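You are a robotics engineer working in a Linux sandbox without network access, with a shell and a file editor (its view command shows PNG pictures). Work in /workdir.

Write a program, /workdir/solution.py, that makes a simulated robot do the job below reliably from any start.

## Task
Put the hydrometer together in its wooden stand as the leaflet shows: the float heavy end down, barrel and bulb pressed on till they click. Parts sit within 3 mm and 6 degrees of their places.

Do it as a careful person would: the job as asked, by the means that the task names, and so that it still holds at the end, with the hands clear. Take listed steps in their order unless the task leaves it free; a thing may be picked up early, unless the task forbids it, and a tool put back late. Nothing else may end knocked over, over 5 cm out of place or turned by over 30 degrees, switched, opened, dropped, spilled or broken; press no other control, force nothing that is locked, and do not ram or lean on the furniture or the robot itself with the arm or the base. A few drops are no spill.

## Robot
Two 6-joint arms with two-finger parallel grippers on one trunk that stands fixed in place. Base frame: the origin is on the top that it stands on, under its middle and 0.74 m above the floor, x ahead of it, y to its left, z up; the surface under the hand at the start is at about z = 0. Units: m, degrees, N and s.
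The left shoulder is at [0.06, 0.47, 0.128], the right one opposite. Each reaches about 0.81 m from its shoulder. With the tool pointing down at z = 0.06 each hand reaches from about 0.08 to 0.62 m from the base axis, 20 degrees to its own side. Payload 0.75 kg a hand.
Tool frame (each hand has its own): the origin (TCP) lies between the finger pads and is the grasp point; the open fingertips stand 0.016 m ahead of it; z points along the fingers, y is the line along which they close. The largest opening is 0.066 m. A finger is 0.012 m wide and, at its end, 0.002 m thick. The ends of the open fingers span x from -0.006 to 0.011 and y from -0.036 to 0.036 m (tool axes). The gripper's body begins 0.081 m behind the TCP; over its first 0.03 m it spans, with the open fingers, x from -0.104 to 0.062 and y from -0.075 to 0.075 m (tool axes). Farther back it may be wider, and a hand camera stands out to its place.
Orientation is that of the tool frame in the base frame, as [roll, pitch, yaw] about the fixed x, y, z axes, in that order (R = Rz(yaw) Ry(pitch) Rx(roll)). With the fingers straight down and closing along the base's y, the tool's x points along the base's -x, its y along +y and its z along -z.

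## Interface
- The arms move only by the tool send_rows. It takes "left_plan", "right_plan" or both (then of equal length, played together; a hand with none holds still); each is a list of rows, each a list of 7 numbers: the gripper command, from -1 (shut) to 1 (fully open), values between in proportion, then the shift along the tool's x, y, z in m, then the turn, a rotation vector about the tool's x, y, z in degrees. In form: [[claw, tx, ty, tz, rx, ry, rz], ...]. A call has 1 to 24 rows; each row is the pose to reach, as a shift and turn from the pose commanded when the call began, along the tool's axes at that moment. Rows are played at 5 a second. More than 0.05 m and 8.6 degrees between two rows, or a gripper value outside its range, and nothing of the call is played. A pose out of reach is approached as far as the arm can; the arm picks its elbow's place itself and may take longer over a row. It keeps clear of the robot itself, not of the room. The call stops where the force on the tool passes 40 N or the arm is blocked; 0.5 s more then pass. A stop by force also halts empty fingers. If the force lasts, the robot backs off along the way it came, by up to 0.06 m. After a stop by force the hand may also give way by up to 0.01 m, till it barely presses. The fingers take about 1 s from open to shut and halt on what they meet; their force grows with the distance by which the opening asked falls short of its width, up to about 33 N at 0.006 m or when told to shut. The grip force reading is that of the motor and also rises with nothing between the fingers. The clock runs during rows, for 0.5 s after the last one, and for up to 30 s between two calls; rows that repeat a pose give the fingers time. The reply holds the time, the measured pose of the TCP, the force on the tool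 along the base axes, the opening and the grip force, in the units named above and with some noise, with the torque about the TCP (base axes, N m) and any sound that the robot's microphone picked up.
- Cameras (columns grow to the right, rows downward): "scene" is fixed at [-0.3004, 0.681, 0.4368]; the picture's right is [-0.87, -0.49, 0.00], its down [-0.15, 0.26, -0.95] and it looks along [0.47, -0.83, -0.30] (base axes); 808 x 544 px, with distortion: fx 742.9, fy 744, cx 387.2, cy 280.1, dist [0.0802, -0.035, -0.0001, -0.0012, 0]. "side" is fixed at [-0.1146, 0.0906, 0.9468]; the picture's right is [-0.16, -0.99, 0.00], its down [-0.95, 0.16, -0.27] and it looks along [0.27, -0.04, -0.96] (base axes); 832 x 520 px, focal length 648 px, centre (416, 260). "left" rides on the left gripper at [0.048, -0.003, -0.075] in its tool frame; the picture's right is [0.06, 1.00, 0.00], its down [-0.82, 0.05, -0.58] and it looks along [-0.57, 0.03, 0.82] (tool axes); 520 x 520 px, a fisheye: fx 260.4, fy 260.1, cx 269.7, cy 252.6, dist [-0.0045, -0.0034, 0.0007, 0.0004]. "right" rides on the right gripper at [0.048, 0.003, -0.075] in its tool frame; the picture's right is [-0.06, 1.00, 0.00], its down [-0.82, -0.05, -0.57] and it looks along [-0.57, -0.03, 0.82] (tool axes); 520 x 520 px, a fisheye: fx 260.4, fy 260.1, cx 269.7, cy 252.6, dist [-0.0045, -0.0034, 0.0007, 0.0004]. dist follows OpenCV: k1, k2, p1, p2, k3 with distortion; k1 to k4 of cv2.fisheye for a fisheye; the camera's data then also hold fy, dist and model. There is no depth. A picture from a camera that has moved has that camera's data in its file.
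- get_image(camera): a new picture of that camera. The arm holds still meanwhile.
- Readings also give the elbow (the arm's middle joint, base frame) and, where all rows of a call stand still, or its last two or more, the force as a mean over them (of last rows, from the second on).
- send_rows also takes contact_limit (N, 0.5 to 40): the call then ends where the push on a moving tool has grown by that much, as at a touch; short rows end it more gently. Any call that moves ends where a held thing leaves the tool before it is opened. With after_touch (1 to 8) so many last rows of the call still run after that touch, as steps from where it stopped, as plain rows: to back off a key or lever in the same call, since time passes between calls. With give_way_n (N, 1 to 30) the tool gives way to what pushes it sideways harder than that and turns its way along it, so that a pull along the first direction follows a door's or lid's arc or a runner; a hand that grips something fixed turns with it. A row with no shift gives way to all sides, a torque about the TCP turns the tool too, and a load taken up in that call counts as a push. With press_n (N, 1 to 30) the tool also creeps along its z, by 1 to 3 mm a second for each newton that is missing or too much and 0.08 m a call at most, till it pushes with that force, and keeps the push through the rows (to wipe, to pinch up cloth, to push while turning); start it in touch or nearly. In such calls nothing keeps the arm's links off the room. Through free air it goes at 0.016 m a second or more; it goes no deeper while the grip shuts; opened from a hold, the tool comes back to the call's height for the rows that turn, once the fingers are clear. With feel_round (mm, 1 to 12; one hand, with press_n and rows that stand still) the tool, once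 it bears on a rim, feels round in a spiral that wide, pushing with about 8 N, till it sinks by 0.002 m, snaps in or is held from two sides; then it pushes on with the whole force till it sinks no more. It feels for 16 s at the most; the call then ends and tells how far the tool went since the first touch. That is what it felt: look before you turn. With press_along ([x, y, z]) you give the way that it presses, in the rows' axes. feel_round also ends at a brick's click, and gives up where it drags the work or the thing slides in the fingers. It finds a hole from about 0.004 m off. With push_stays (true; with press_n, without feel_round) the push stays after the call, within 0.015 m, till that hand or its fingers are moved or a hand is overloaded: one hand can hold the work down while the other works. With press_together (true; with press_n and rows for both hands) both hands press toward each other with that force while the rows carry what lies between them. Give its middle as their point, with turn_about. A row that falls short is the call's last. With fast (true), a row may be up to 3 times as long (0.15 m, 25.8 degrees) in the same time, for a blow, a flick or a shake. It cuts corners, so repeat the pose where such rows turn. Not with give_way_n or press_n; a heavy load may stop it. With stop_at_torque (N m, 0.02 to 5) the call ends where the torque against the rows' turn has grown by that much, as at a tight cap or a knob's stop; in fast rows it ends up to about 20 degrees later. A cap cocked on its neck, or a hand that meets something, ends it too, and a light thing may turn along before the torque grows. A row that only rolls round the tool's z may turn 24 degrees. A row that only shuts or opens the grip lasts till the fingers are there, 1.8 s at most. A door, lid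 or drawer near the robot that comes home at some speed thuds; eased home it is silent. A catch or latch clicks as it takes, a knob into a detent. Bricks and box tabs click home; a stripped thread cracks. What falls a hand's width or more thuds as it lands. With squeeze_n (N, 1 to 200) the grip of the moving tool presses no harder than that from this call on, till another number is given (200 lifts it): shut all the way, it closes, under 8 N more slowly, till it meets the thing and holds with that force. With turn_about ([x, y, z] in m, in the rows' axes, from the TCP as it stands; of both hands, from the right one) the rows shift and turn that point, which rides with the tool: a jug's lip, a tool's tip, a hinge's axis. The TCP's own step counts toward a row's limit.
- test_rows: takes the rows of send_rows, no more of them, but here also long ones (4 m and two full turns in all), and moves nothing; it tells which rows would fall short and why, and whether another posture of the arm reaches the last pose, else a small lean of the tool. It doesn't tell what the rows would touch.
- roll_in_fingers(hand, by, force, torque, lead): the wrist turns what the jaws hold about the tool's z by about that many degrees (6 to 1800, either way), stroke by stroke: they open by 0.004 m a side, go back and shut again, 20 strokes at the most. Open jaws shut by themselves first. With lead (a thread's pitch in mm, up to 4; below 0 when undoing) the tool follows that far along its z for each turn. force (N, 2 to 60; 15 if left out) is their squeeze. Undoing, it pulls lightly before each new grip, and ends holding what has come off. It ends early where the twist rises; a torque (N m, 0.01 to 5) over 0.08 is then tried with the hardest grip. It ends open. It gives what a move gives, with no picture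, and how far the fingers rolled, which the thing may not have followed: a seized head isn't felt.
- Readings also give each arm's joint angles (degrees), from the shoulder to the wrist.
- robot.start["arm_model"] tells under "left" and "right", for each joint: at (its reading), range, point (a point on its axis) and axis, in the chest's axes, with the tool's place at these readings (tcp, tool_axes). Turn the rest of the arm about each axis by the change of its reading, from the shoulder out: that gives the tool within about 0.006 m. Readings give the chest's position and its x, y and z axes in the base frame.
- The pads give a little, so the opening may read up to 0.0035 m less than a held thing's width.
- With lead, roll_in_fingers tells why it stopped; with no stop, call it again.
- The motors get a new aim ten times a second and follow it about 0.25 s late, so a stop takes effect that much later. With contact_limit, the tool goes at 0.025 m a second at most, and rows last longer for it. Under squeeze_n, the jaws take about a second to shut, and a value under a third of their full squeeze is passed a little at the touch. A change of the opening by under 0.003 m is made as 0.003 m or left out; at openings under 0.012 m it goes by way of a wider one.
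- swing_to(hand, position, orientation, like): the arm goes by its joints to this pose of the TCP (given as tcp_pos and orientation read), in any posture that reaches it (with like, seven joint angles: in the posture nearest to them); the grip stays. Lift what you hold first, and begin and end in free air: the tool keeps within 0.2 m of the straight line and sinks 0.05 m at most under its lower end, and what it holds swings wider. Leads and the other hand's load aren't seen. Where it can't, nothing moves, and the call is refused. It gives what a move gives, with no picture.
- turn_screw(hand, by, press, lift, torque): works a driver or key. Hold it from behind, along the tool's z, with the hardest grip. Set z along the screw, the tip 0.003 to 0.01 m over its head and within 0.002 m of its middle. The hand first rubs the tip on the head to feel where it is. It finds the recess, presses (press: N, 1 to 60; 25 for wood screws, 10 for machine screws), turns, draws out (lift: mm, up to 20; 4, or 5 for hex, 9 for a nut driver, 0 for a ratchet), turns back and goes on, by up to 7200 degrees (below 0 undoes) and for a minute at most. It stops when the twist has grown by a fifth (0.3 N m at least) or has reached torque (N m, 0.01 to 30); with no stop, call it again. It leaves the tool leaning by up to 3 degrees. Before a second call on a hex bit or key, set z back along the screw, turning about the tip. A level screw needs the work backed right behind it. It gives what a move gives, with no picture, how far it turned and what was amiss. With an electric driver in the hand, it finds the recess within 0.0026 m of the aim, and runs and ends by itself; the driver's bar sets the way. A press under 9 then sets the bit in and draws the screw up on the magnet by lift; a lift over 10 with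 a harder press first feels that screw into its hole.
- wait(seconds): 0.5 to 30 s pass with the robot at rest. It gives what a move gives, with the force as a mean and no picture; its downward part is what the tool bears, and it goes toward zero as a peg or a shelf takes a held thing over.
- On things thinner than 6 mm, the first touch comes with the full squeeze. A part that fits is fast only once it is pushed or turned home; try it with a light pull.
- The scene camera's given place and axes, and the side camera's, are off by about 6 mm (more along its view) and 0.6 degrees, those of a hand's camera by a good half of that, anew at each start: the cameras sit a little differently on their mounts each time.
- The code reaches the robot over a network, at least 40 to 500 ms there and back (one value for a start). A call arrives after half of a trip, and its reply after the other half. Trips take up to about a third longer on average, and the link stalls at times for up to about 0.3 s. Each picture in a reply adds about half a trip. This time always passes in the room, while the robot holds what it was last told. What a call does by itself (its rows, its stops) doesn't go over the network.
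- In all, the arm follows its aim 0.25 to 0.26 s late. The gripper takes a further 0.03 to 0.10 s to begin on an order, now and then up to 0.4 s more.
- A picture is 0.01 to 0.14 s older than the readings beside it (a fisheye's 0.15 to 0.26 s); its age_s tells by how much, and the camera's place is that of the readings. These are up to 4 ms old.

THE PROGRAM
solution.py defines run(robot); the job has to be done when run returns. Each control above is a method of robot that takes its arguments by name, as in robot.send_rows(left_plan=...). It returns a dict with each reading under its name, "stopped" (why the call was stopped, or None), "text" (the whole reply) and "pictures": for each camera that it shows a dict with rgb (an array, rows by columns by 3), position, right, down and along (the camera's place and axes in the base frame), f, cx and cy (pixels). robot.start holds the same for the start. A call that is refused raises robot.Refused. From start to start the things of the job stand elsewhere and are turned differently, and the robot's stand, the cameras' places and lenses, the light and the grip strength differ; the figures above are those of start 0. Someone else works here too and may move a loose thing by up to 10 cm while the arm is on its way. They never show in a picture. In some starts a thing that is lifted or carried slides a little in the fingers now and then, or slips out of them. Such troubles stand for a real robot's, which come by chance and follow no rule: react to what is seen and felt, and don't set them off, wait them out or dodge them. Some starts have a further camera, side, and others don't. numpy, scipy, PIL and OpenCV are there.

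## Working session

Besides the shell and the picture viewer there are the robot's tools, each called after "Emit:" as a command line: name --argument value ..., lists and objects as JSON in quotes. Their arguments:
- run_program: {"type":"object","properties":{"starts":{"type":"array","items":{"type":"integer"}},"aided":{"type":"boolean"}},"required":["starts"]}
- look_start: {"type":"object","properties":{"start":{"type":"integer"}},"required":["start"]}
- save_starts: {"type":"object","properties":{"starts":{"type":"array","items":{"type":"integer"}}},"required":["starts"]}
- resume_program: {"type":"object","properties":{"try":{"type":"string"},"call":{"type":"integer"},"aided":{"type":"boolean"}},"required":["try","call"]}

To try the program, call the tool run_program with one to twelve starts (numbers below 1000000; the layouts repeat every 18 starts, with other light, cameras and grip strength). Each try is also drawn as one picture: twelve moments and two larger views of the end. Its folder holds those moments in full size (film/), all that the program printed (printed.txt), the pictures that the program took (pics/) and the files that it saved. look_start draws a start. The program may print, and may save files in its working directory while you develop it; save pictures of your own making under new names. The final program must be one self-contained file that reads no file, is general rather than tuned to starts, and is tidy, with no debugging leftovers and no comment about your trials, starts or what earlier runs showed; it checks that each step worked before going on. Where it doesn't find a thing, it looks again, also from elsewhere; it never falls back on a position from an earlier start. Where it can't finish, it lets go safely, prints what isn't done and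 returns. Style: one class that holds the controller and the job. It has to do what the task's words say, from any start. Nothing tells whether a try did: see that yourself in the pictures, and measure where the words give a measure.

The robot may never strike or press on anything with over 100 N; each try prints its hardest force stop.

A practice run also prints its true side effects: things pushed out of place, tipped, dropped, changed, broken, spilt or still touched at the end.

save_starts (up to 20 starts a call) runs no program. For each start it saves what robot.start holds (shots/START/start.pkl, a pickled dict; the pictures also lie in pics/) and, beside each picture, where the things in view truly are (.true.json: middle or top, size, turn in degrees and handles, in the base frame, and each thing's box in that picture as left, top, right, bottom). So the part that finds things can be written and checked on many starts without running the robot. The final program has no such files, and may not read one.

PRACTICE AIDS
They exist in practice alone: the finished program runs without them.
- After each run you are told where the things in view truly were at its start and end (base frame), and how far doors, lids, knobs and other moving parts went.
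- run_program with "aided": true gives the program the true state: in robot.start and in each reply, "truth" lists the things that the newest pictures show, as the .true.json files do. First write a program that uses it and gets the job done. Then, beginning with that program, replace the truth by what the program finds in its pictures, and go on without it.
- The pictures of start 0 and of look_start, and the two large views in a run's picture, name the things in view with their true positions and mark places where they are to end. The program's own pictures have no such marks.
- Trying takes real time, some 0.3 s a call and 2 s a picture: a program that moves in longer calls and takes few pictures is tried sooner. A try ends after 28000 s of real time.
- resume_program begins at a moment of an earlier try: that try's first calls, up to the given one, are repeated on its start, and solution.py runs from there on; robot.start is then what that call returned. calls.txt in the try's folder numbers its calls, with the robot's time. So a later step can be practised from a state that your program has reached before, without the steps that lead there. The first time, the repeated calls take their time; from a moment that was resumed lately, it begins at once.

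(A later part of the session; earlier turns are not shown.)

```bash
cd /workdir && cp solution.py backups/solution_run061.py && sed -n 1,420p solution.py
```

```text
"""Assembles the hydrometer in its stand: nozzle, barrel, collar, float, bulb.

The hand cameras are the only source of places. Outlines of simple models are fitted to each picture, and one
Kalman filter holds the poses of all things together with the errors of the arms and of the camera mounts.
Lengths are in metres and angles in radians, except in the shape tables, which are in millimetres.
"""
import itertools
from functools import partial
from types import SimpleNamespace as Record

import cv2
import numpy as np
from scipy.spatial.transform import Rotation

MM, DEG = 1e-3, np.pi / 180
X, Y, Z = 0, 1, 2


# ---------------------------------------------------------------- rigid frames (all take stacks of frames)

def frame(rotation, place=(0, 0, 0)):
    rotation, place = np.asarray(rotation), np.asarray(place)
    result = np.zeros(np.broadcast_shapes(rotation.shape[:-2], place.shape[:-1]) + (4, 4))
    result[..., :3, :3], result[..., :3, 3], result[..., 3, 3] = rotation, place, 1
    return result


def shift(x, y, z):
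    return frame(np.eye(3), np.stack(np.broadcast_arrays(x, y, z), -1))


def turn(axis, angle):
    result = np.tile(np.eye(4), np.shape(angle) + (1, 1))
    i, j = (axis + 1) % 3, (axis + 2) % 3
    result[..., i, i] = result[..., j, j] = np.cos(angle)
    result[..., j, i], result[..., i, j] = np.sin(angle), -np.sin(angle)
    return result


def twist(step):
    """The frame reached by a shift and a rotation vector."""
    step = np.array(step, float)
    rotation = Rotation.from_rotvec(step[..., 3:].reshape(-1, 3)).as_matrix()
    return frame(rotation.reshape(step.shape[:-1] + (3, 3)), step[..., :3])


def untwist(pose):
    rotation = Rotation.from_matrix(pose[..., :3, :3].reshape(-1, 3, 3)).as_rotvec()
    return np.concatenate([pose[..., :3, 3], rotation.reshape(pose.shape[:-2] + (3,))], -1)


def inverse(pose):
    back = pose[..., :3, :3].swapaxes(-1, -2)
    return frame(back, -(back @ pose[..., :3, 3:])[..., 0])


def apply(pose, points):
    return points @ pose[..., :3, :3].swapaxes(-1, -2) + pose[..., None, :3, 3]


def length(vectors):
    return np.sqrt((vectors * vectors).sum(-1))


def unit(vectors):
    return vectors / (length(vectors)[..., None] + 1e-12)


def swung(pose, direction):
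    """A frame's axes after the least turn that lays its z axis along a direction."""
    return Rotation.align_vectors([direction], [pose[:3, Z]])[0].as_matrix() @ pose[:3, :3]


def spread(*sizes):
    """Six sizes of a small motion, from three in millimetres and three in degrees."""
    return np.array(sizes) * [MM, MM, MM, DEG, DEG, DEG]


def combinations(*ranges):
    """Every combination of values from some ranges, as one array for each range."""
    return np.array(list(itertools.product(*ranges))).T


def pointing(azimuth, lean):
    """Tool axes with the fingers leaning from straight down toward an azimuth, the camera on the low side."""
    return turn(Z, azimuth) @ turn(Y, np.pi - lean)


# ---------------------------------------------------------------- the arms

SIDE = {'left': 1, 'right': -1}
UPPER_ARM, ELBOW_OFFSET, FOREARM, HAND = .3, .05955, .3, .1998
OPENING, PAD_GIVE = .066, .06 * MM
STIFFNESS = np.array([130, 220, 260, 55, 150, 30])
FRICTION = np.array([.15, .6, .4, .25, .25, .15]) * DEG
OFFSET, PLAY, BASE, LINKS, MOUNT = slice(0, 6), slice(6, 12), slice(12, 18), slice(18, 21), slice(21, 27)
ARM_DOUBT = np.r_[np.array([1, 1, 1, 2, 2.5, 3.5]) * DEG, np.array([.08, .08, .1, .15, .15, .15]) * DEG,
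                  spread(5, 4, 4, .4, .4, 0), np.ones(3) * MM, spread(3.5, 3.5, 3.5, .25, .25, .25)]
NO_ERROR = np.zeros(len(ARM_DOUBT))


def joint_frames(hand, angles, error=NO_ERROR):
    """Frames of the waist, shoulder, elbow, forearm roll, wrist pitch and tool."""
    q = np.moveaxis(angles + error[..., OFFSET] + error[..., PLAY], -1, 0)
    upper, fore, last = np.moveaxis(error[..., LINKS], -1, 0)
    waist = shift(.06, .47 * SIDE[hand], .128) @ twist(error[..., BASE]) @ turn(Z, q[0])
    shoulder = waist @ turn(Y, q[1])
    elbow = shoulder @ shift(ELBOW_OFFSET, 0, UPPER_ARM + upper) @ turn(Y, q[2])
    roll = elbow @ shift(0, 0, FOREARM + fore) @ turn(Z, q[3])
    pitch = roll @ turn(Y, q[4])
    return waist, shoulder, elbow, roll, pitch, pitch @ turn(Z, q[5]) @ shift(0, 0, HAND + last)


def tool_frame(hand, angles, error=NO_ERROR):
    return joint_frames(hand, angles, error)[-1]


def jacobian(hand, angles):
    """Motion of the tool, in base axes, for a turn of each joint."""
    frames = joint_frames(hand, angles)
    axes = np.array([pose[:3, axis] for pose, axis in zip(frames, (Z, Y, Y, Z, Y, Z))])
    levers = frames[-1][:3, 3] - np.array([pose[:3, 3] for pose in frames])
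    return np.c_[np.cross(axes, levers), axes].T


def ideal_angles(hand, tool):
    wrist = tool[..., :3, 3] - HAND * tool[..., :3, Z] - [.06, .47 * SIDE[hand], .128]
    upper, crook = np.hypot(UPPER_ARM, ELBOW_OFFSET), np.arctan2(ELBOW_OFFSET, UPPER_ARM)
    bend = np.arccos(np.clip((length(wrist) ** 2 - upper ** 2 - FOREARM ** 2) / (2 * upper * FOREARM), -1, 1))
    waist = np.arctan2(wrist[..., Y], wrist[..., X])
    shoulder = (np.arctan2(length(wrist[..., :2]), wrist[..., Z]) - crook
                - np.arctan2(FOREARM * np.sin(bend), upper + FOREARM * np.cos(bend)))
    rest = turn(Y, -shoulder - bend - crook) @ turn(Z, -waist) @ tool
    return np.stack([waist, shoulder, bend + crook, np.arctan2(rest[..., 1, 2], rest[..., 0, 2]),
                     np.arccos(np.clip(rest[..., 2, 2], -1, 1)), np.arctan2(rest[..., 2, 1], -rest[..., 2, 0])], -1)


def joint_room(hand, angles):
    """How far the joint nearest to the end of its useful range is from it."""
    q = angles * [-SIDE[hand], 1, 1, 1, 1, 1]
    low, high = np.array([[-25, -60, 22, -150, 15, -170], [75.5, 68, 165, 150, 123, 170]]) * DEG
    return np.minimum(q - low, high - q).min(-1)


def along(start, end, count):
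    return np.linspace(start, end, count) * MM


def finger_balls(opening):
    """Balls (x, y, z, radius) on the skin of both fingers, in tool axes."""
    cuts = np.array([[-1.5, 8.5, 2, 16.5], [-4.5, 10, 5.5, 8], [-7.5, 11.5, 9, 0], [-12, 14, 14, -12],
                     [-16, 17, 20, -25], [-22, 30, 30, -40], [-28, 38, 42, -55], [-32, 40, 44, -70]]) * MM
    return np.array([(x, side * (opening / 2 + y), z, 1.5 * MM) for low, high, thick, z in cuts
                     for x in (low, (low + high) / 2, high) for y in (0, thick) for side in (-1, 1)])


HAND_BALLS = np.concatenate([
    along((-22, -63, -94, 20), (-22, 63, -94, 20), 7), along((15, -63, -94, 20), (15, 63, -94, 20), 7),
    along((50, 0, -80, 22), (45, 0, -105, 22), 2), along((0, 0, -130, 48), (0, 0, -215, 48), 4),
    along((-55, 0, -140, 35), (-100, 0, -125, 40), 3)])
FOREARM_BALLS = np.r_[along((0, 0, 40, 45), (0, 0, 290, 38), 7), along((0, -35, -10, 45), (0, 35, -10, 45), 2)]
UPPER_ARM_BALLS = along((0, 0, 150, 35), (0, 0, 300, 40), 3)
FINGER_OUTLINE = np.array([[16.62, 19.6, -25], [7.91, 2.12, 17.27], [8.33, .17, 16.36], [-1.46, .01, 16.05],
                           [-21.12, 5.41, -39]]) * MM


# ---------------------------------------------------------------- shapes of the things

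OTHER, TABLE, WOOD, WHITE, DARK, RED, YELLOW, BLUE, GLASS, GREEN, OCHRE, PLAIN = range(12)
AROUND = np.arange(36) * 10 * DEG


def circle(radius, x=0):
    return np.c_[np.cos(AROUND) * radius + x, np.sin(AROUND) * radius]


def polygon(corners, x=0):
    corners = np.array(corners, float)
    steps = np.arange(0, 1, len(corners) / len(AROUND))[:len(AROUND) // len(corners), None]
    return np.concatenate([a + (b - a) * steps for a, b in zip(corners, np.roll(corners, -1, 0))]) + [x, 0]


def loft(*rings):
    """A closed surface through rings (outline, height, paint up to the next ring): up the outside, then inward."""
    points, paints = [], []
    for (outline, height, paint), (next_outline, next_height, _) in zip(rings, rings[1:]):
        a, b = np.c_[outline, np.full(len(AROUND), height)], np.c_[next_outline, np.full(len(AROUND), next_height)]
        count = int(length(b - a).min() // 16) + 1
        points += list(np.linspace(a, b, count + 1)[:-1])
        paints += [paint] * count
    return Record(points=np.array(points + [b]) * MM, paints=np.array(paints))


def lathe(*profile, x=0):
    return loft(*[(circle(radius, x), height, paint) for radius, height, paint in profile])


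def block(width, depth, low, high, paint, x=0, hole=0):
    """Only the top has a dependable colour; the sides may be lit or in shade."""
    edge = polygon(np.array([(1, -1), (1, 1), (-1, 1), (-1, -1)]) * (width / 2, depth / 2), x)
    rings = [(edge, low, PLAIN), (edge, high, paint), (np.roll(circle(hole, x), 4, 0), high, PLAIN)]
    return loft(*rings, *[(circle(0, x), high - .01, PLAIN)] * bool(hole))


def box(width, depth, low, high, x=0, y=0):
    return Record(pose=shift(x * MM, y * MM, (low + high) / 2 * MM), round=False,
                  half=np.array([width, depth, high - low]) / 2 * MM)


def drum(radius, low, high, x=0, y=0):
    return Record(pose=shift(x * MM, y * MM, (low + high) / 2 * MM), round=True,
                  half=np.array([radius, (high - low) / 2]) * MM)


def placed(pose, solids):
    return [Record(pose=pose @ solid.pose, round=solid.round, half=solid.half) for solid in solids]


def distance(solids, points):
    """Signed distance of points from the nearest of the solids."""
    nearest = np.full(points.shape[:-1], np.inf, np.float32)
    for solid in solids:
        back = inverse(solid.pose).astype(np.float32)
        x, y, z = np.abs(back[:3, :3] @ points.reshape(-1, 3).T.astype(np.float32) + back[:3, 3:])
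        beyond = np.array([np.hypot(x, y), z] if solid.round else [x, y, z]) - solid.half[:, None].astype(np.float32)
        away = np.sqrt((np.maximum(beyond, 0) ** 2).sum(0)) + np.minimum(beyond.max(0), 0)
        nearest = np.minimum(nearest, away.reshape(nearest.shape))
    return nearest


def squashed(shape, direction, factor):
    """A soft thing as it looks between the fingers."""
    meshes = [Record(points=mesh.points + (factor - 1) * (mesh.points @ direction)[..., None] * direction,
                     paints=mesh.paints) for mesh in shape.meshes]
    return Record(**{**vars(shape), 'meshes': meshes})


HEXAGON = polygon(circle(23.1)[::6])
LINES = [ring for z in (81, 91, 101) for ring in ((13.4, z - .6, BLUE), (13.4, z + .6, GLASS))]
BALL = [(25 * np.cos(a), 45 + 27 * np.sin(a), RED) for a in np.arange(-20, 91, 10) * DEG]
STEM = (7, 50, PLAIN), (2.9, 56.5, GREEN), (2.9, 69.3, PLAIN), (2.9, 82.3, RED), (2.9, 95, PLAIN), (0, 95, PLAIN)
WHOLE_FLOAT = lathe((0, 0, PLAIN), (6.8, 4, DARK), (7, 15, PLAIN), *STEM)
SHEET_SLOPE = 62 * DEG
SHEET = block(420, 300, -2, 0, WHITE)
SHEET_POSE = turn(X, SHEET_SLOPE) @ shift(0, .15, 0)
ON_SHEET = apply(turn(X, SHEET_SLOPE), np.array([(x, y, 0) for x in along(-198, 198, 8) for y in along(12, 150, 3)]))
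OFF_SHEET = np.r_[along((-198, -12, 0), (198, -12, 0), 8), along((225, 0, 0), (225, 60, 0), 3),
                  along((-225, 0, 0), (-225, 60, 0), 3)]
MODELS = {
    'stand': Record(paint=WOOD, meshes=[block(120, 70, 0, 8, WOOD), block(60, 60, 8, 45, WOOD, hole=5.85)],
                    solids=[box(120, 70, 0, 8), box(60, 60, 0, 45)]),
    'short rack': Record(paint=WHITE, meshes=[block(170, 80, 0, 8, WHITE)],
                         solids=[box(170, 80, 0, 8), box(40, 40, 0, 46, 45), box(40, 40, 0, 46, -45)]),
    'long rack': Record(paint=WHITE, meshes=[block(240, 80, 0, 8, WHITE)],
                        solids=[box(240, 80, 0, 8), box(40, 40, 0, 41, 85), box(40, 40, 0, 41, -85)]),
    'leaflet': Record(paint=WHITE, solids=placed(SHEET_POSE, [box(460, 320, -40, 10)]) + [box(450, 110, 0, 170, y=150)],
                      meshes=[Record(points=apply(SHEET_POSE, SHEET.points), paints=SHEET.paints)]),
    'nozzle': Record(paint=DARK, solids=[drum(5.5, 0, 35), drum(16, 35, 47), drum(10, 47, 59)], meshes=[lathe(
        (0, 0, DARK), (2.5, 0, DARK), (5.45, 14.5, DARK), (5.45, 35, DARK), (16, 35, DARK), (16, 47, DARK),
        (10, 47, DARK), (10, 56.3, DARK), (8, 59, DARK), (0, 59, DARK))]),
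    'barrel': Record(paint=BLUE, solids=[drum(13.5, 0, 135)], meshes=[lathe(
        (0, 0, GLASS), (13.3, 0, GLASS), *LINES, (13.5, 108.7, BLUE), (13.5, 113.5, GLASS), (13.3, 116, GLASS),
        (11.3, 120.5, GLASS), (11.3, 135, GLASS), (0, 135, GLASS))]),
    'collar': Record(paint=YELLOW, solids=[drum(21, 0, 14)], meshes=[loft(
        (circle(14.2), 0, YELLOW), (HEXAGON, 0, OCHRE), (HEXAGON, 14, YELLOW), (circle(14.2), 14, OCHRE),
        (circle(14.2), 0, OCHRE))]),
    'float': Record(paint=RED, solids=[drum(7, 0, 54), drum(3, 54, 95)],
                    meshes=[lathe((0, 0, PLAIN), (7, 4, PLAIN), *STEM)]),
    'bulb': Record(paint=RED, solids=[drum(15.5, 0, 25), drum(23, 25, 70)], meshes=[lathe(
        (0, 0, RED), (15.4, 0, RED), (15.5, 16, RED), (16.5, 20, RED), (19.5, 25, RED), (22.3, 31, RED), *BALL)]),
}
for number, shape in enumerate(MODELS.values()):
    shape.label = 16 * (number + 1)
FIXTURES = ('stand', 'long rack', 'short rack')
PARTS = ('nozzle', 'barrel', 'collar', 'float', 'bulb')
MAST = ([drum(50, 0, 55), drum(45, 0, 105), box(240, 300, 540, 800, -130)]
        + placed(shift(0, 0, .09) @ turn(Y, -14 * DEG), [drum(26, 0, 560)]))
ARM_FEET = [solid for y in (470, -470) for solid in (drum(106, 0, 82, 60, y), drum(62, 0, 170, 60, y),
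                                                     box(130, 100, 0, 70, -75, y))]
ROOM = [box(3000, 3000, -200, 0), box(3000, 200, 0, 2000, y=700), box(3000, 200, 0, 2000, y=-700),
        box(200, 3000, 0, 2000, x=740), box(200, 3000, 0, 2000, x=-420)]
HEADROOM = box(3000, 3000, 0, 150)
WORKPLACE = np.array([[-.08, -.46], [.46, .46]])


# ---------------------------------------------------------------- how each thing may be found lying about

def rest(tilt=0, height=0, turns=1, period=360, wobble=0, spin=0):
    """An attitude on a level surface, and the headings at which to try it."""
    pose = shift(0, 0, height * MM) @ turn(Y, tilt * DEG) @ turn(Z, spin * DEG)
    return Record(poses=turn(Z, np.arange(turns) * period / turns * DEG) @ pose, wobble=wobble)


def sign(mark, area, *rests):
    """The middle and the area (mm, square mm) of the patch of paint that gives a thing away."""
    return Record(mark=np.array([mark]) * MM, area=area * MM ** 2, rests=rests)


SIGNS = {
    'stand': sign((0, 0, 22), 9000, rest(turns=6, period=180)),
    'short rack': sign((0, 0, 12), 14000, rest(turns=6, period=180)),
    'long rack': sign((0, 0, 10), 19000, rest(turns=6, period=180)),
    'nozzle': sign((0, 0, 40), 900, rest(wobble=1), rest(69, 2.3, 10, wobble=8), rest(95, 20, 10, wobble=10),
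                   rest(118, 35, 10, wobble=7), rest(180, 59, wobble=4)),
    'barrel': sign((0, 0, 110), 130, rest(wobble=1.5), rest(90, 13.4, 12, wobble=1.5)),
    'collar': sign((0, 0, 7), 1000, rest(0, 0, 2, 60, 1), rest(17, 6.5, 6, wobble=7),
                   rest(17, 6.5, 6, wobble=7, spin=30), rest(90, 21, 6, 180, 9), rest(90, 21, 6, 180, 9, 30)),
    'float': sign((0, 0, 89), 40, rest(wobble=2), rest(90, 7, 12, wobble=3), rest(70, 6, 12, wobble=12)),
    'bulb': sign((0, 0, 40), 2500, rest(78, 15.5, 10, wobble=3), rest(wobble=1), rest(100, 33, 10, wobble=7),
                 rest(66, 14, 10, wobble=7)),
}


# ---------------------------------------------------------------- how each part is taken and where it goes

PAD = np.array([2.5, 0, 10]) * MM


def site(height, width, depth=11, aside=0, steepest=150):
    """A place on a part for the finger pads: its width, how far ahead of the TCP it lies, and the lean it allows."""
    return Record(place=shift(0, aside * MM, height * MM), pad=shift(PAD[X], 0, depth * MM), width=width * MM,
                  steepest=steepest * DEG)


def step(host, entry, release, seat, play, lift, leans, squeeze, *sites):
    """Heights on the host at which the part's foot enters, is let go or pressed, and sits, and how it is gripped.

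    The play is the sideways room that the foot has as it enters. The leans are the least, the best and the greatest
    angle between the fingers and the part's downward axis.
    """
    return Record(host=host, entry=entry * MM, release=release * MM, seat=seat * MM, play=play * MM, lift=lift * MM,
                  leans=np.array(leans) * DEG, squeeze=squeeze, sites=sites)


STEPS = {
    'nozzle': step('stand', 45, 13, 10, 3, 30, (0, 25, 100), 8, site(43, 32, 10), site(43, 32, 13)),
    'barrel': step('nozzle', 59, 57, 47, 1.5, 55, (0, 20, 100), 200, site(129, 22.6)),
    'collar': step('barrel', 135, 62, 0, 2, 30, (0, 30, 100), 3, site(9, 42), site(11, 42)),
    'float': step('barrel', 135, 59, 12, 2, 45, (0, 25, 100), 15, site(88, 6, 10), site(88, 6, 13)),
    'bulb': step('barrel', 135, 130, 120, 1, 35, (25, 45, 125), 200, site(46, 50, 8), site(46, 50, 12)),
}
MAKESHIFT_SITES = {
    'nozzle': (site(56, 24), site(24, 11, 12)),
    'barrel': (site(70, 27), site(20, 27)),
    'collar': (site(12, 8, 12, 17.6, 45), site(12, 8, 12, -17.6, 45)),
    'float': (site(45, 14, 13),),
    'bulb': (site(10, 31),),
}
SNAPPING, ROLLING = ('barrel', 'bulb'), ('collar', 'bulb')
SQUASHED_BELOW = {'nozzle': 1, 'collar': 1, 'bulb': .9}
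PLATE_TOP, BLOCK_TOP = 8 * MM, 43 * MM
RACKS = {'barrel': 'short rack', 'float': 'long rack'}
SLIDE, ROLL, WOBBLE = spread(5, .5, 5, 1, 10, 1), spread(3, .5, 3, 8, 10, 8), spread(.4, .4, .3, 1.5, 1.5, 0)
PECKS = np.array([(0, 0), (0, 0), (1, 0), (-1, 0), (0, 0), (0, .7), (0, -.7), (1.8, 0), (-1.8, 0), (0, 0)])
HOOK_TILT, HOOK_SLANT = 25 * DEG, 60 * DEG
HOOK_LINE = shift(0, 0, .7 * MM) @ turn(Y, HOOK_SLANT)
HOOK_STARTS = HOOK_LINE @ shift(0, 0, np.array([30, 16]) * MM) @ turn(Y, HOOK_TILT - HOOK_SLANT)
HOOK_ENDS = [shift(x * MM, 0, z * MM) @ turn(Y, tilt * DEG)
             for x, z, tilt in ((-2.5, -2.5, 18), (-2, -4, 11), (-1, -6, 5), (0, -8.5, 0))]
AWKWARD, UPRIGHT, SQUARE = 9, 2 * MM, 2.5 * DEG
FLOAT_DRIFT = np.array([-.6, -.4, 0]) * MM


# ---------------------------------------------------------------- pictures

TABLE_COLOUR = np.array([103., 120., 106.])
CONTRAST = np.zeros((PLAIN + 1, 3), np.float32)
CONTRAST[[WOOD, WHITE, DARK, RED]] = (1, -.5, -.2), (.5, -.4, .5), (-.2, -.4, -.2), (1, -1, 0)
CONTRAST[[YELLOW, OCHRE, BLUE, GREEN]] = (.6, .1, -.5), (.1, -.1, -.7), (-.7, -.4, .5), (-.6, .2, -.4)
UNSEEN = 255
EDGE_BIAS, THROUGH_GLASS = .5, 2.5


def camera_frame(picture):
    left, _, right = np.linalg.svd(np.array([picture['right'], picture['down'], picture['along']]).T)
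    return frame(left @ right, picture['position'])


def lens_radius(picture, angle):
    square = np.minimum(angle * angle, 2)
    k = picture['dist']
    return angle * (1 + square * (k[0] + square * (k[1] + square * (k[2] + square * k[3]))))


def project(picture, points):
    radius = length(points[..., :2]) + 1e-12
    scale = lens_radius(picture, np.arctan2(radius, points[..., Z])) / radius
    return points[..., :2] * scale[..., None] * (picture['f'], picture['fy']) + (picture['cx'], picture['cy'])


def sight_lines(picture, pixels):
    flat = (pixels - np.array([picture['cx'], picture['cy']])) / (picture['f'], picture['fy'])
    angle = radius = length(flat)[..., None] + 1e-9
    for _ in range(3):
        angle = angle + radius - lens_radius(picture, angle)
    return np.concatenate([flat / radius * np.sin(angle), np.cos(angle)], -1)


def lookup(labels, pixels):
    column, row = np.moveaxis(np.rint(pixels).astype(int), -1, 0)
    height, width = labels.shape
    inside = (column > 1) & (row > 1) & (column < width - 2) & (row < height - 2)
    return np.where(inside, labels[row * inside, column * inside], UNSEEN)


def paints_of(image):
    """The paint that each pixel shows, in an image balanced to the colour of the table."""
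    smooth = cv2.GaussianBlur(image, (0, 0), .9) + 1
    red, blue = np.log(smooth[..., 0] / smooth[..., 1]), np.log(smooth[..., 2] / smooth[..., 1])
    paints = np.full(red.shape, OTHER, np.uint8)
    paints[(red + blue < -.14) & (red < -.04) & (blue > -.3)] = TABLE
    paints[(red + blue >= -.14) & (red > -.09) & (red < .12) & (blue < .1) & (smooth[..., 1] > 85)] = WHITE
    paints[(red > .14) & (blue < -.22)] = WOOD
    paints[(red > .05) & (blue < -.4 - .7 * red)] = YELLOW
    paints[(red > .55) & (blue > -.4)] = RED
    paints[(blue > .15) & (red < -.1)] = BLUE
    paints[(red < -.4) & (blue < -.15)] = GREEN
    paints[smooth.max(-1) < 52] = DARK
    return paints
```

View /workdir/runs/061_start261/film.png

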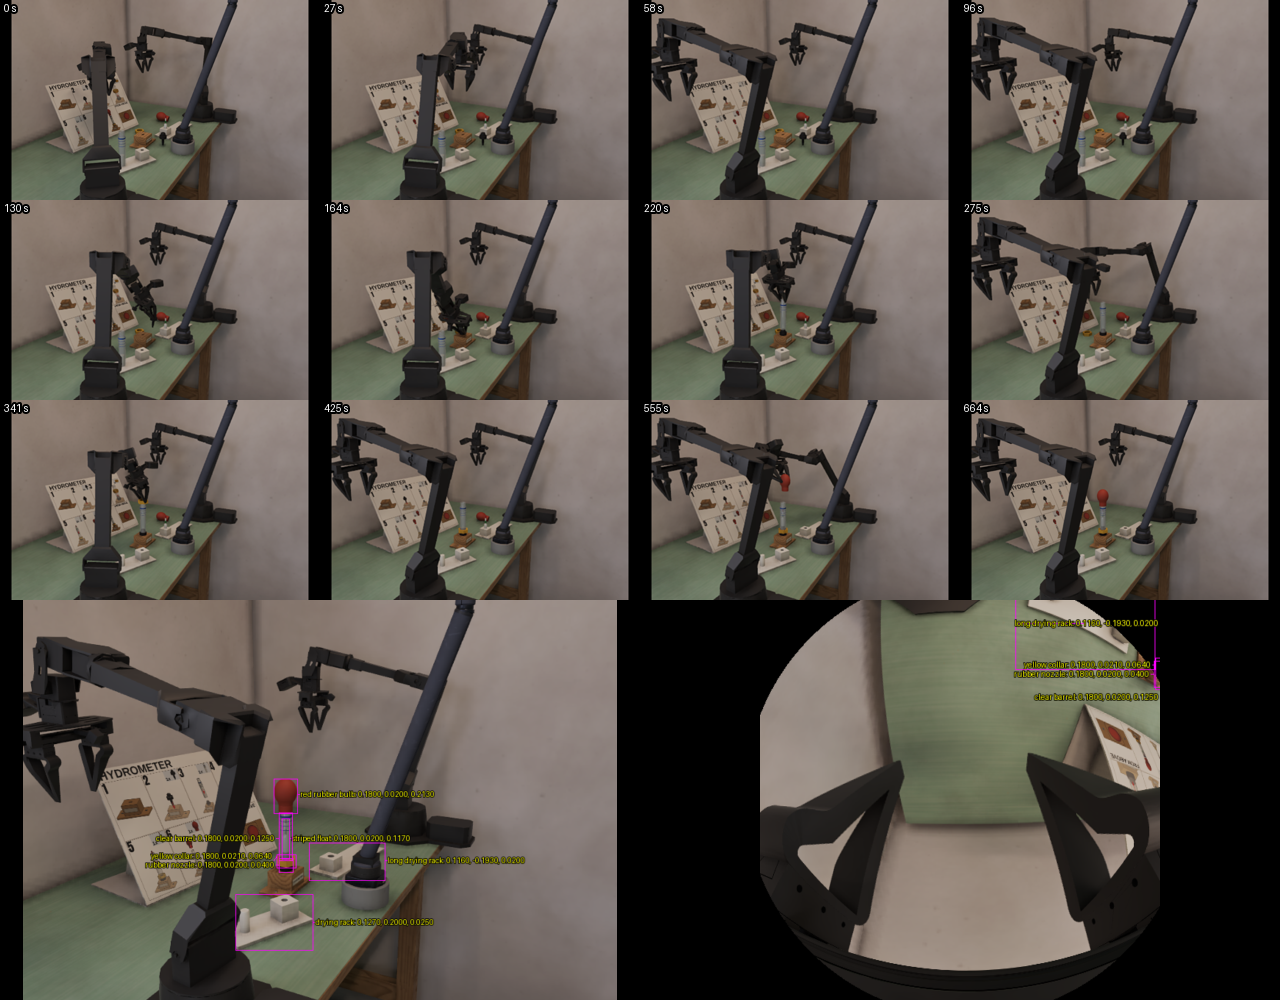

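View /workdir/runs/061_start259/film.png

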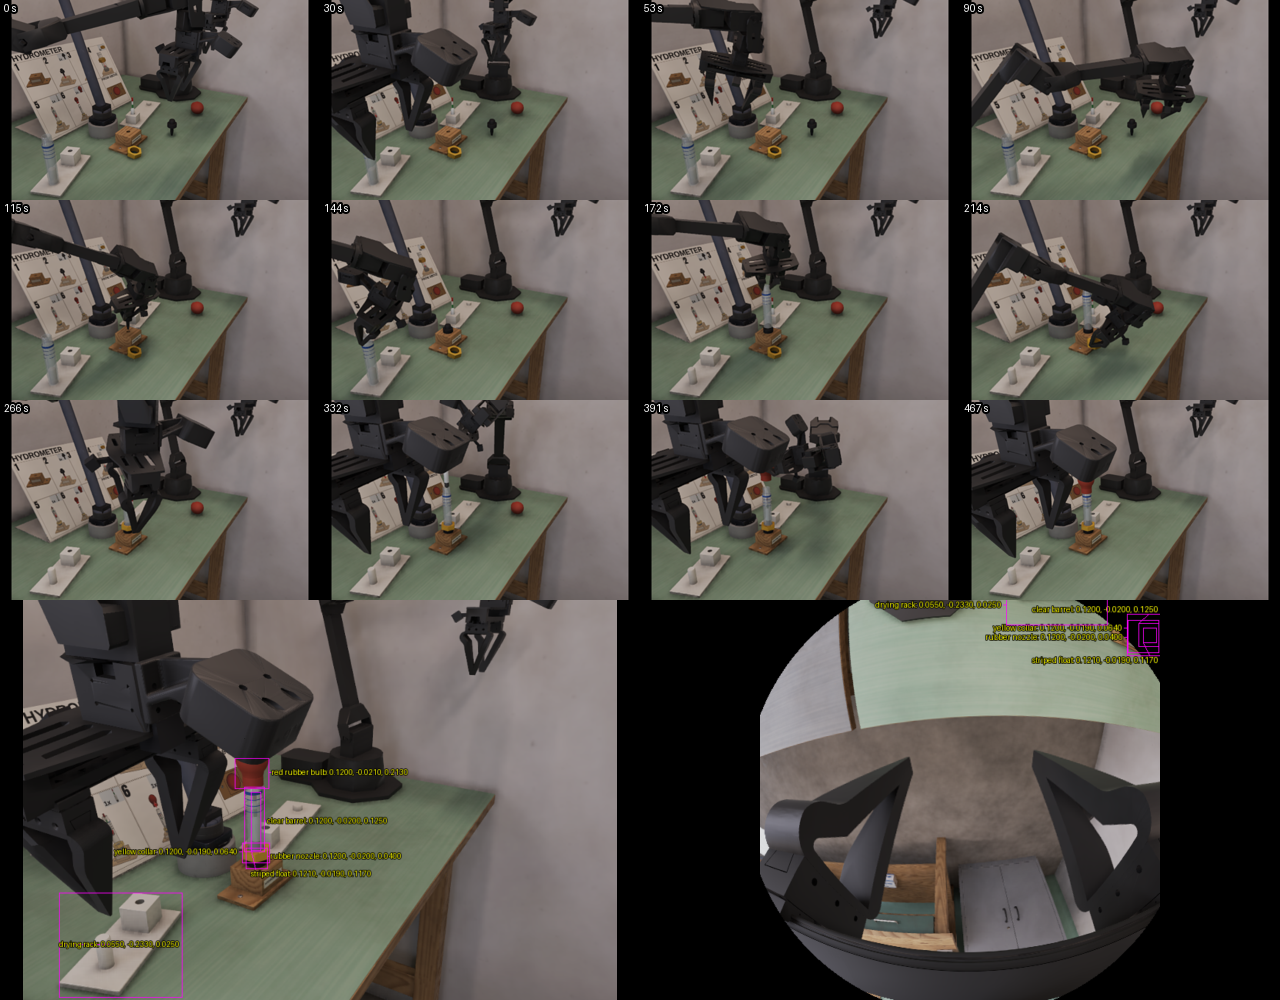

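Emit:
run_program --starts '[265,266,267,268,269,270,271,272,273,274,275,276]' --aided false

```text
start 265: the program ran to its end; ended at 613 s after 308 calls; force stops 0; side effects: none; picture: runs/062_start265/film.png
truly, at the start (base frame, m): rubber nozzle middle [0.205, 0.164, 0.03], turned -171.0 degrees; yellow collar middle [0.264, -0.206, 0.013], turned -37.0 degrees; striped float middle [0.218, -0.151, 0.056], turned -90.0 degrees; clear barrel middle [0.062, 0.277, 0.076], turned -58.0 degrees; red rubber bulb middle [0.115, -0.174, 0.023], turned -126.0 degrees; leaflet middle [0.444, 0.143, 0.133], turned -107.0 degrees; long drying rack middle [0.218, -0.236, 0.02], turned -90.0 degrees; drying rack middle [0.086, 0.239, 0.025], turned -58.0 degrees
truly, at the end (base frame, m): rubber nozzle middle [0.181, 0.019, 0.04], turned -138.0 degrees; yellow collar middle [0.182, 0.02, 0.064], turned -89.0 degrees; striped float middle [0.182, 0.02, 0.117], turned -81.0 degrees; clear barrel middle [0.181, 0.019, 0.125], turned 56.0 degrees; red rubber bulb middle [0.181, 0.019, 0.213], turned -87.0 degrees; long drying rack middle [0.218, -0.236, 0.02], turned -90.0 degrees; leaflet middle [0.444, 0.143, 0.133], turned -107.0 degrees; drying rack middle [0.086, 0.24, 0.025], turned -58.0 degrees
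The hydrometer is assembled.

start 266: the program ran to its end; ended at 543 s after 292 calls; force stops 0; side effects: none; picture: runs/062_start266/film.png
truly, at the start (base frame, m): rubber nozzle middle [0.092, 0.082, 0.03], turned 123.0 degrees; yellow collar middle [0.142, -0.331, 0.007], turned -76.0 degrees; striped float middle [0.254, -0.173, 0.056], turned -93.0 degrees; clear barrel middle [0.199, 0.314, 0.076], turned -75.0 degrees; red rubber bulb middle [0.103, -0.096, 0.023], turned -168.0 degrees; leaflet middle [0.442, 0.051, 0.133], turned -98.0 degrees; long drying rack middle [0.25, -0.258, 0.02], turned -93.0 degrees; drying rack middle [0.21, 0.271, 0.025], turned -75.0 degrees
truly, at the end (base frame, m): rubber nozzle middle [0.181, 0.02, 0.04], turned 179.0 degrees; yellow collar middle [0.18, 0.02, 0.064], turned -150.0 degrees; striped float middle [0.18, 0.02, 0.117], turned -74.0 degrees; clear barrel middle [0.181, 0.02, 0.125], turned 2.0 degrees; red rubber bulb middle [0.181, 0.02, 0.213], turned -83.0 degrees; drying rack middle [0.21, 0.271, 0.025], turned -75.0 degrees; long drying rack middle [0.25, -0.258, 0.02], turned -93.0 degrees; leaflet middle [0.442, 0.051, 0.133], turned -98.0 degrees
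Trouble: the right arm was held up
The hydrometer is assembled.

start 267: the program ran to its end; ended at 492 s after 297 calls; force stops 0; side effects: none; picture: runs/062_start267/film.png
truly, at the start (base frame, m): rubber nozzle middle [0.061, -0.075, 0.03], turned -43.0 degrees; yellow collar middle [0.254, -0.187, 0.007], turned -48.0 degrees; striped float middle [0.16, -0.135, 0.056], turned -90.0 degrees; clear barrel middle [0.184, 0.319, 0.076], turned -121.0 degrees; red rubber bulb middle [0.009, -0.22, 0.023], turned 126.0 degrees; leaflet middle [0.441, -0.073, 0.133], turned -101.0 degrees; long drying rack middle [0.16, -0.22, 0.02], turned -90.0 degrees; drying rack middle [0.161, 0.28, 0.025], turned -121.0 degrees
truly, at the end (base frame, m): rubber nozzle middle [0.181, 0.02, 0.04], turned -108.0 degrees; yellow collar middle [0.18, 0.02, 0.064], turned 151.0 degrees; striped float middle [0.18, 0.021, 0.117], turned -111.0 degrees; clear barrel middle [0.181, 0.02, 0.125], turned -45.0 degrees; red rubber bulb middle [0.181, 0.02, 0.213], turned 13.0 degrees; drying rack middle [0.161, 0.28, 0.025], turned -121.0 degrees; long drying rack middle [0.16, -0.22, 0.02], turned -90.0 degrees; leaflet middle [0.441, -0.073, 0.133], turned -101.0 degrees
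The hydrometer is assembled.

start 268: the program ran to its end; ended at 610 s after 309 calls; force stops 0; side effects: none; picture: runs/062_start268/film.png
truly, at the start (base frame, m): rubber nozzle middle [0.12, 0.237, 0.03], turned 112.0 degrees; yellow collar middle [0.277, -0.358, 0.014], turned -124.0 degrees; striped float middle [0.287, -0.241, 0.056], turned -116.0 degrees; clear barrel middle [0.207, 0.167, 0.076], turned -91.0 degrees; red rubber bulb middle [0.052, -0.189, 0.023], turned 43.0 degrees; long drying rack middle [0.249, -0.317, 0.02], turned -116.0 degrees; leaflet middle [0.483, 0.004, 0.133], turned -80.0 degrees
truly, at the end (base frame, m): rubber nozzle middle [0.18, -0.079, 0.04], turned 110.0 degrees; yellow collar middle [0.18, -0.079, 0.064], turned -29.0 degrees; striped float middle [0.18, -0.079, 0.117], turned -133.0 degrees; clear barrel middle [0.18, -0.079, 0.125], turned -122.0 degrees; red rubber bulb middle [0.18, -0.079, 0.213], turned -68.0 degrees; long drying rack middle [0.248, -0.317, 0.02], turned -117.0 degrees; drying rack middle [0.206, 0.122, 0.025], turned -92.0 degrees
The hydrometer is assembled.

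start 269: the program ran to its end; ended at 576 s after 351 calls; force stops 0; side effects: none; picture: runs/062_start269/film.png
truly, at the start (base frame, m): rubber nozzle middle [0.225, 0.146, 0.03], turned 129.0 degrees; yellow collar middle [-0.002, -0.168, 0.007], turned 160.0 degrees; striped float middle [0.178, -0.165, 0.056], turned -77.0 degrees; clear barrel middle [0.031, 0.274, 0.076], turned -58.0 degrees; red rubber bulb middle [0.104, 0.002, 0.023], turned 136.0 degrees; leaflet middle [0.455, 0.089, 0.133], turned -70.0 degrees; long drying rack middle [0.197, -0.248, 0.02], turned -77.0 degrees; drying rack middle [0.055, 0.236, 0.025], turned -58.0 degrees
truly, at the end (base frame, m): rubber nozzle middle [0.18, 0.02, 0.04], turned 124.0 degrees; yellow collar middle [0.181, 0.02, 0.064], turned 91.0 degrees; striped float middle [0.18, 0.02, 0.117], turned -86.0 degrees; clear barrel middle [0.18, 0.02, 0.125], turned 58.0 degrees; red rubber bulb middle [0.18, 0.02, 0.213], turned -60.0 degrees; long drying rack middle [0.197, -0.248, 0.02], turned -77.0 degrees; leaflet middle [0.455, 0.089, 0.133], turned -70.0 degrees; drying rack middle [0.055, 0.236, 0.025], turned -58.0 degrees
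The hydrometer is assembled.

start 270: the program ran to its end; ended at 500 s after 308 calls; force stops 0; side effects: none; picture: runs/062_start270/film.png
truly, at the start (base frame, m): rubber nozzle middle [0.102, 0.014, 0.03], turned 128.0 degrees; yellow collar middle [0.047, -0.171, 0.007], turned 114.0 degrees; striped float middle [0.16, -0.135, 0.056], turned -90.0 degrees; clear barrel middle [0.23, 0.239, 0.076], turned -126.0 degrees; red rubber bulb middle [0.261, -0.094, 0.023], turned 74.0 degrees; leaflet middle [0.456, -0.037, 0.133], turned -103.0 degrees; drying rack middle [0.203, 0.203, 0.025], turned -126.0 degrees; long drying rack middle [0.16, -0.22, 0.02], turned -90.0 degrees
truly, at the end (base frame, m): rubber nozzle middle [0.18, 0.02, 0.04], turned -168.0 degrees; yellow collar middle [0.181, 0.019, 0.064], turned 90.0 degrees; striped float middle [0.18, 0.021, 0.117], turned -109.0 degrees; clear barrel middle [0.18, 0.02, 0.125], turned -51.0 degrees; red rubber bulb middle [0.18, 0.02, 0.213], turned -21.0 degrees; drying rack middle [0.203, 0.203, 0.025], turned -126.0 degrees; long drying rack middle [0.16, -0.22, 0.02], turned -90.0 degrees
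The hydrometer is assembled.

start 271: the program ran to its end; ended at 592 s after 358 calls; force stops 0; side effects: none; picture: runs/062_start271/film.png
truly, at the start (base frame, m): rubber nozzle middle [0.25, -0.071, 0.03], turned -109.0 degrees; yellow collar middle [0.152, -0.044, 0.013], turned 2.0 degrees; striped float middle [0.16, -0.135, 0.056], turned -90.0 degrees; clear barrel middle [0.186, 0.289, 0.076], turned -88.0 degrees; red rubber bulb middle [0.042, -0.167, 0.023], turned -165.0 degrees; leaflet middle [0.468, -0.068, 0.133], turned -87.0 degrees; long drying rack middle [0.16, -0.22, 0.02], turned -90.0 degrees; drying rack middle [0.187, 0.244, 0.025], turned -88.0 degrees
truly, at the end (base frame, m): rubber nozzle middle [0.18, 0.02, 0.04], turned 52.0 degrees; yellow collar middle [0.18, 0.02, 0.064], turned -90.0 degrees; striped float middle [0.18, 0.02, 0.117], turned -109.0 degrees; clear barrel middle [0.181, 0.02, 0.125], turned -12.0 degrees; red rubber bulb middle [0.181, 0.02, 0.213], turned 26.0 degrees; drying rack middle [0.187, 0.244, 0.025], turned -88.0 degrees; long drying rack middle [0.16, -0.22, 0.02], turned -90.0 degrees; leaflet middle [0.468, -0.068, 0.133], turned -87.0 degrees
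Trouble: there is no free way for the left arm
The hydrometer is assembled.

start 272: the program ran to its end; ended at 593 s after 384 calls; force stops 0; side effects: none; picture: runs/062_start272/film.png
truly, at the start (base frame, m): rubber nozzle middle [0.217, 0.019, 0.03], turned 17.0 degrees; yellow collar middle [0.115, 0.038, 0.015], turned -49.0 degrees; striped float middle [0.119, 0.158, 0.056], turned 122.0 degrees; clear barrel middle [0.037, -0.259, 0.076], turned 101.0 degrees; red rubber bulb middle [0.273, 0.152, 0.023], turned 13.0 degrees; long drying rack middle [0.075, 0.231, 0.02], turned 122.0 degrees; drying rack middle [0.028, -0.215, 0.025], turned 101.0 degrees
truly, at the end (base frame, m): rubber nozzle middle [0.12, -0.019, 0.04], turned 13.0 degrees; yellow collar middle [0.121, -0.019, 0.064], turned 30.0 degrees; striped float middle [0.12, -0.019, 0.117], turned 109.0 degrees; clear barrel middle [0.12, -0.02, 0.125], turned 15.0 degrees; red rubber bulb middle [0.12, -0.02, 0.213], turned -1.0 degrees; long drying rack middle [0.074, 0.232, 0.02], turned 122.0 degrees
Trouble: the left arm was held up
Trouble: the right arm was held up
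The hydrometer is assembled.

start 273: the program ran to its end; ended at 541 s after 315 calls; force stops 0; side effects: none; picture: runs/062_start273/film.png
truly, at the start (base frame, m): rubber nozzle middle [0.251, -0.324, 0.03], turned -127.0 degrees; yellow collar middle [0.219, 0.345, 0.013], turned -135.0 degrees; striped float middle [0.169, 0.139, 0.056], turned 70.0 degrees; clear barrel middle [0.189, -0.225, 0.076], turned 121.0 degrees; red rubber bulb middle [0.041, 0.13, 0.023], turned 11.0 degrees; drying rack middle [0.166, -0.186, 0.025], turned 121.0 degrees; long drying rack middle [0.198, 0.219, 0.02], turned 70.0 degrees
truly, at the end (base frame, m): rubber nozzle middle [0.12, -0.02, 0.04], turned -119.0 degrees; yellow collar middle [0.12, -0.019, 0.064], turned -28.0 degrees; striped float middle [0.12, -0.019, 0.117], turned 92.0 degrees; clear barrel middle [0.12, -0.019, 0.125], turned 110.0 degrees; red rubber bulb middle [0.12, -0.019, 0.213], turned 62.0 degrees; long drying rack middle [0.197, 0.216, 0.02], turned 70.0 degrees; drying rack middle [0.166, -0.186, 0.025], turned 121.0 degrees
The hydrometer is assembled.

start 274: the program ran to its end; ended at 469 s after 296 calls; force stops 0; side effects: none; picture: runs/062_start274/film.png
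truly, at the start (base frame, m): rubber nozzle middle [0.152, 0.068, 0.038], turned -90.0 degrees; yellow collar middle [0.093, -0.289, 0.007], turned -43.0 degrees; striped float middle [0.232, -0.132, 0.056], turned -96.0 degrees; clear barrel middle [0.13, 0.236, 0.076], turned -107.0 degrees; red rubber bulb middle [0.045, -0.118, 0.023], turned 155.0 degrees; leaflet middle [0.485, 0.054, 0.133], turned -90.0 degrees; long drying rack middle [0.223, -0.217, 0.02], turned -96.0 degrees; drying rack middle [0.117, 0.193, 0.025], turned -107.0 degrees
truly, at the end (base frame, m): rubber nozzle middle [0.181, 0.019, 0.04], turned -108.0 degrees; yellow collar middle [0.181, 0.019, 0.064], turned -150.0 degrees; striped float middle [0.18, 0.021, 0.117], turned -89.0 degrees; clear barrel middle [0.181, 0.019, 0.125], turned -103.0 degrees; red rubber bulb middle [0.181, 0.019, 0.213], turned -33.0 degrees; long drying rack middle [0.223, -0.217, 0.02], turned -96.0 degrees; drying rack middle [0.117, 0.193, 0.025], turned -107.0 degrees
The hydrometer is assembled.

start 275: the program ran to its end; ended at 501 s after 302 calls; force stops 0; side effects: none; picture: runs/062_start275/film.png
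truly, at the start (base frame, m): rubber nozzle middle [0.098, 0.117, 0.03], turned 85.0 degrees; yellow collar middle [0.067, -0.188, 0.007], turned 35.0 degrees; striped float middle [0.187, -0.188, 0.056], turned -62.0 degrees; clear barrel middle [0.041, 0.287, 0.076], turned -60.0 degrees; red rubber bulb middle [0.318, -0.125, 0.023], turned 136.0 degrees; leaflet middle [0.489, -0.06, 0.133], turned -83.0 degrees; long drying rack middle [0.227, -0.263, 0.02], turned -62.0 degrees; drying rack middle [0.063, 0.248, 0.025], turned -60.0 degrees
truly, at the end (base frame, m): rubber nozzle middle [0.181, 0.02, 0.04], turned 137.0 degrees; yellow collar middle [0.181, 0.02, 0.064], turned -30.0 degrees; striped float middle [0.18, 0.019, 0.117], turned -70.0 degrees; clear barrel middle [0.181, 0.02, 0.125], turned 45.0 degrees; red rubber bulb middle [0.18, 0.02, 0.213], turned -119.0 degrees; long drying rack middle [0.227, -0.263, 0.02], turned -61.0 degrees; drying rack middle [0.063, 0.248, 0.025], turned -60.0 degrees
The hydrometer is assembled.

start 276: the program ran to its end; ended at 541 s after 310 calls; force stops 0; side effects: none; picture: runs/062_start276/film.png
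truly, at the start (base frame, m): rubber nozzle middle [0.221, 0.086, 0.03], turned 79.0 degrees; yellow collar middle [0.035, -0.123, 0.007], turned 165.0 degrees; striped float middle [0.172, -0.224, 0.056], turned -75.0 degrees; clear barrel middle [0.085, 0.261, 0.076], turned -90.0 degrees; red rubber bulb middle [0.062, -0.234, 0.023], turned 111.0 degrees; leaflet middle [0.426, -0.051, 0.133], turned -100.0 degrees; long drying rack middle [0.194, -0.306, 0.02], turned -75.0 degrees; drying rack middle [0.085, 0.216, 0.025], turned -90.0 degrees
truly, at the end (base frame, m): rubber nozzle middle [0.129, -0.031, 0.04], turned 78.0 degrees; yellow collar middle [0.13, -0.03, 0.064], turned 91.0 degrees; striped float middle [0.13, -0.03, 0.117], turned -73.0 degrees; clear barrel middle [0.129, -0.031, 0.125], turned -40.0 degrees; red rubber bulb middle [0.129, -0.031, 0.213], turned -32.0 degrees; long drying rack middle [0.194, -0.306, 0.02], turned -75.0 degrees; drying rack middle [0.085, 0.216, 0.025], turned -90.0 degrees; leaflet middle [0.426, -0.051, 0.133], turned -100.0 degrees
The hydrometer is assembled.
```

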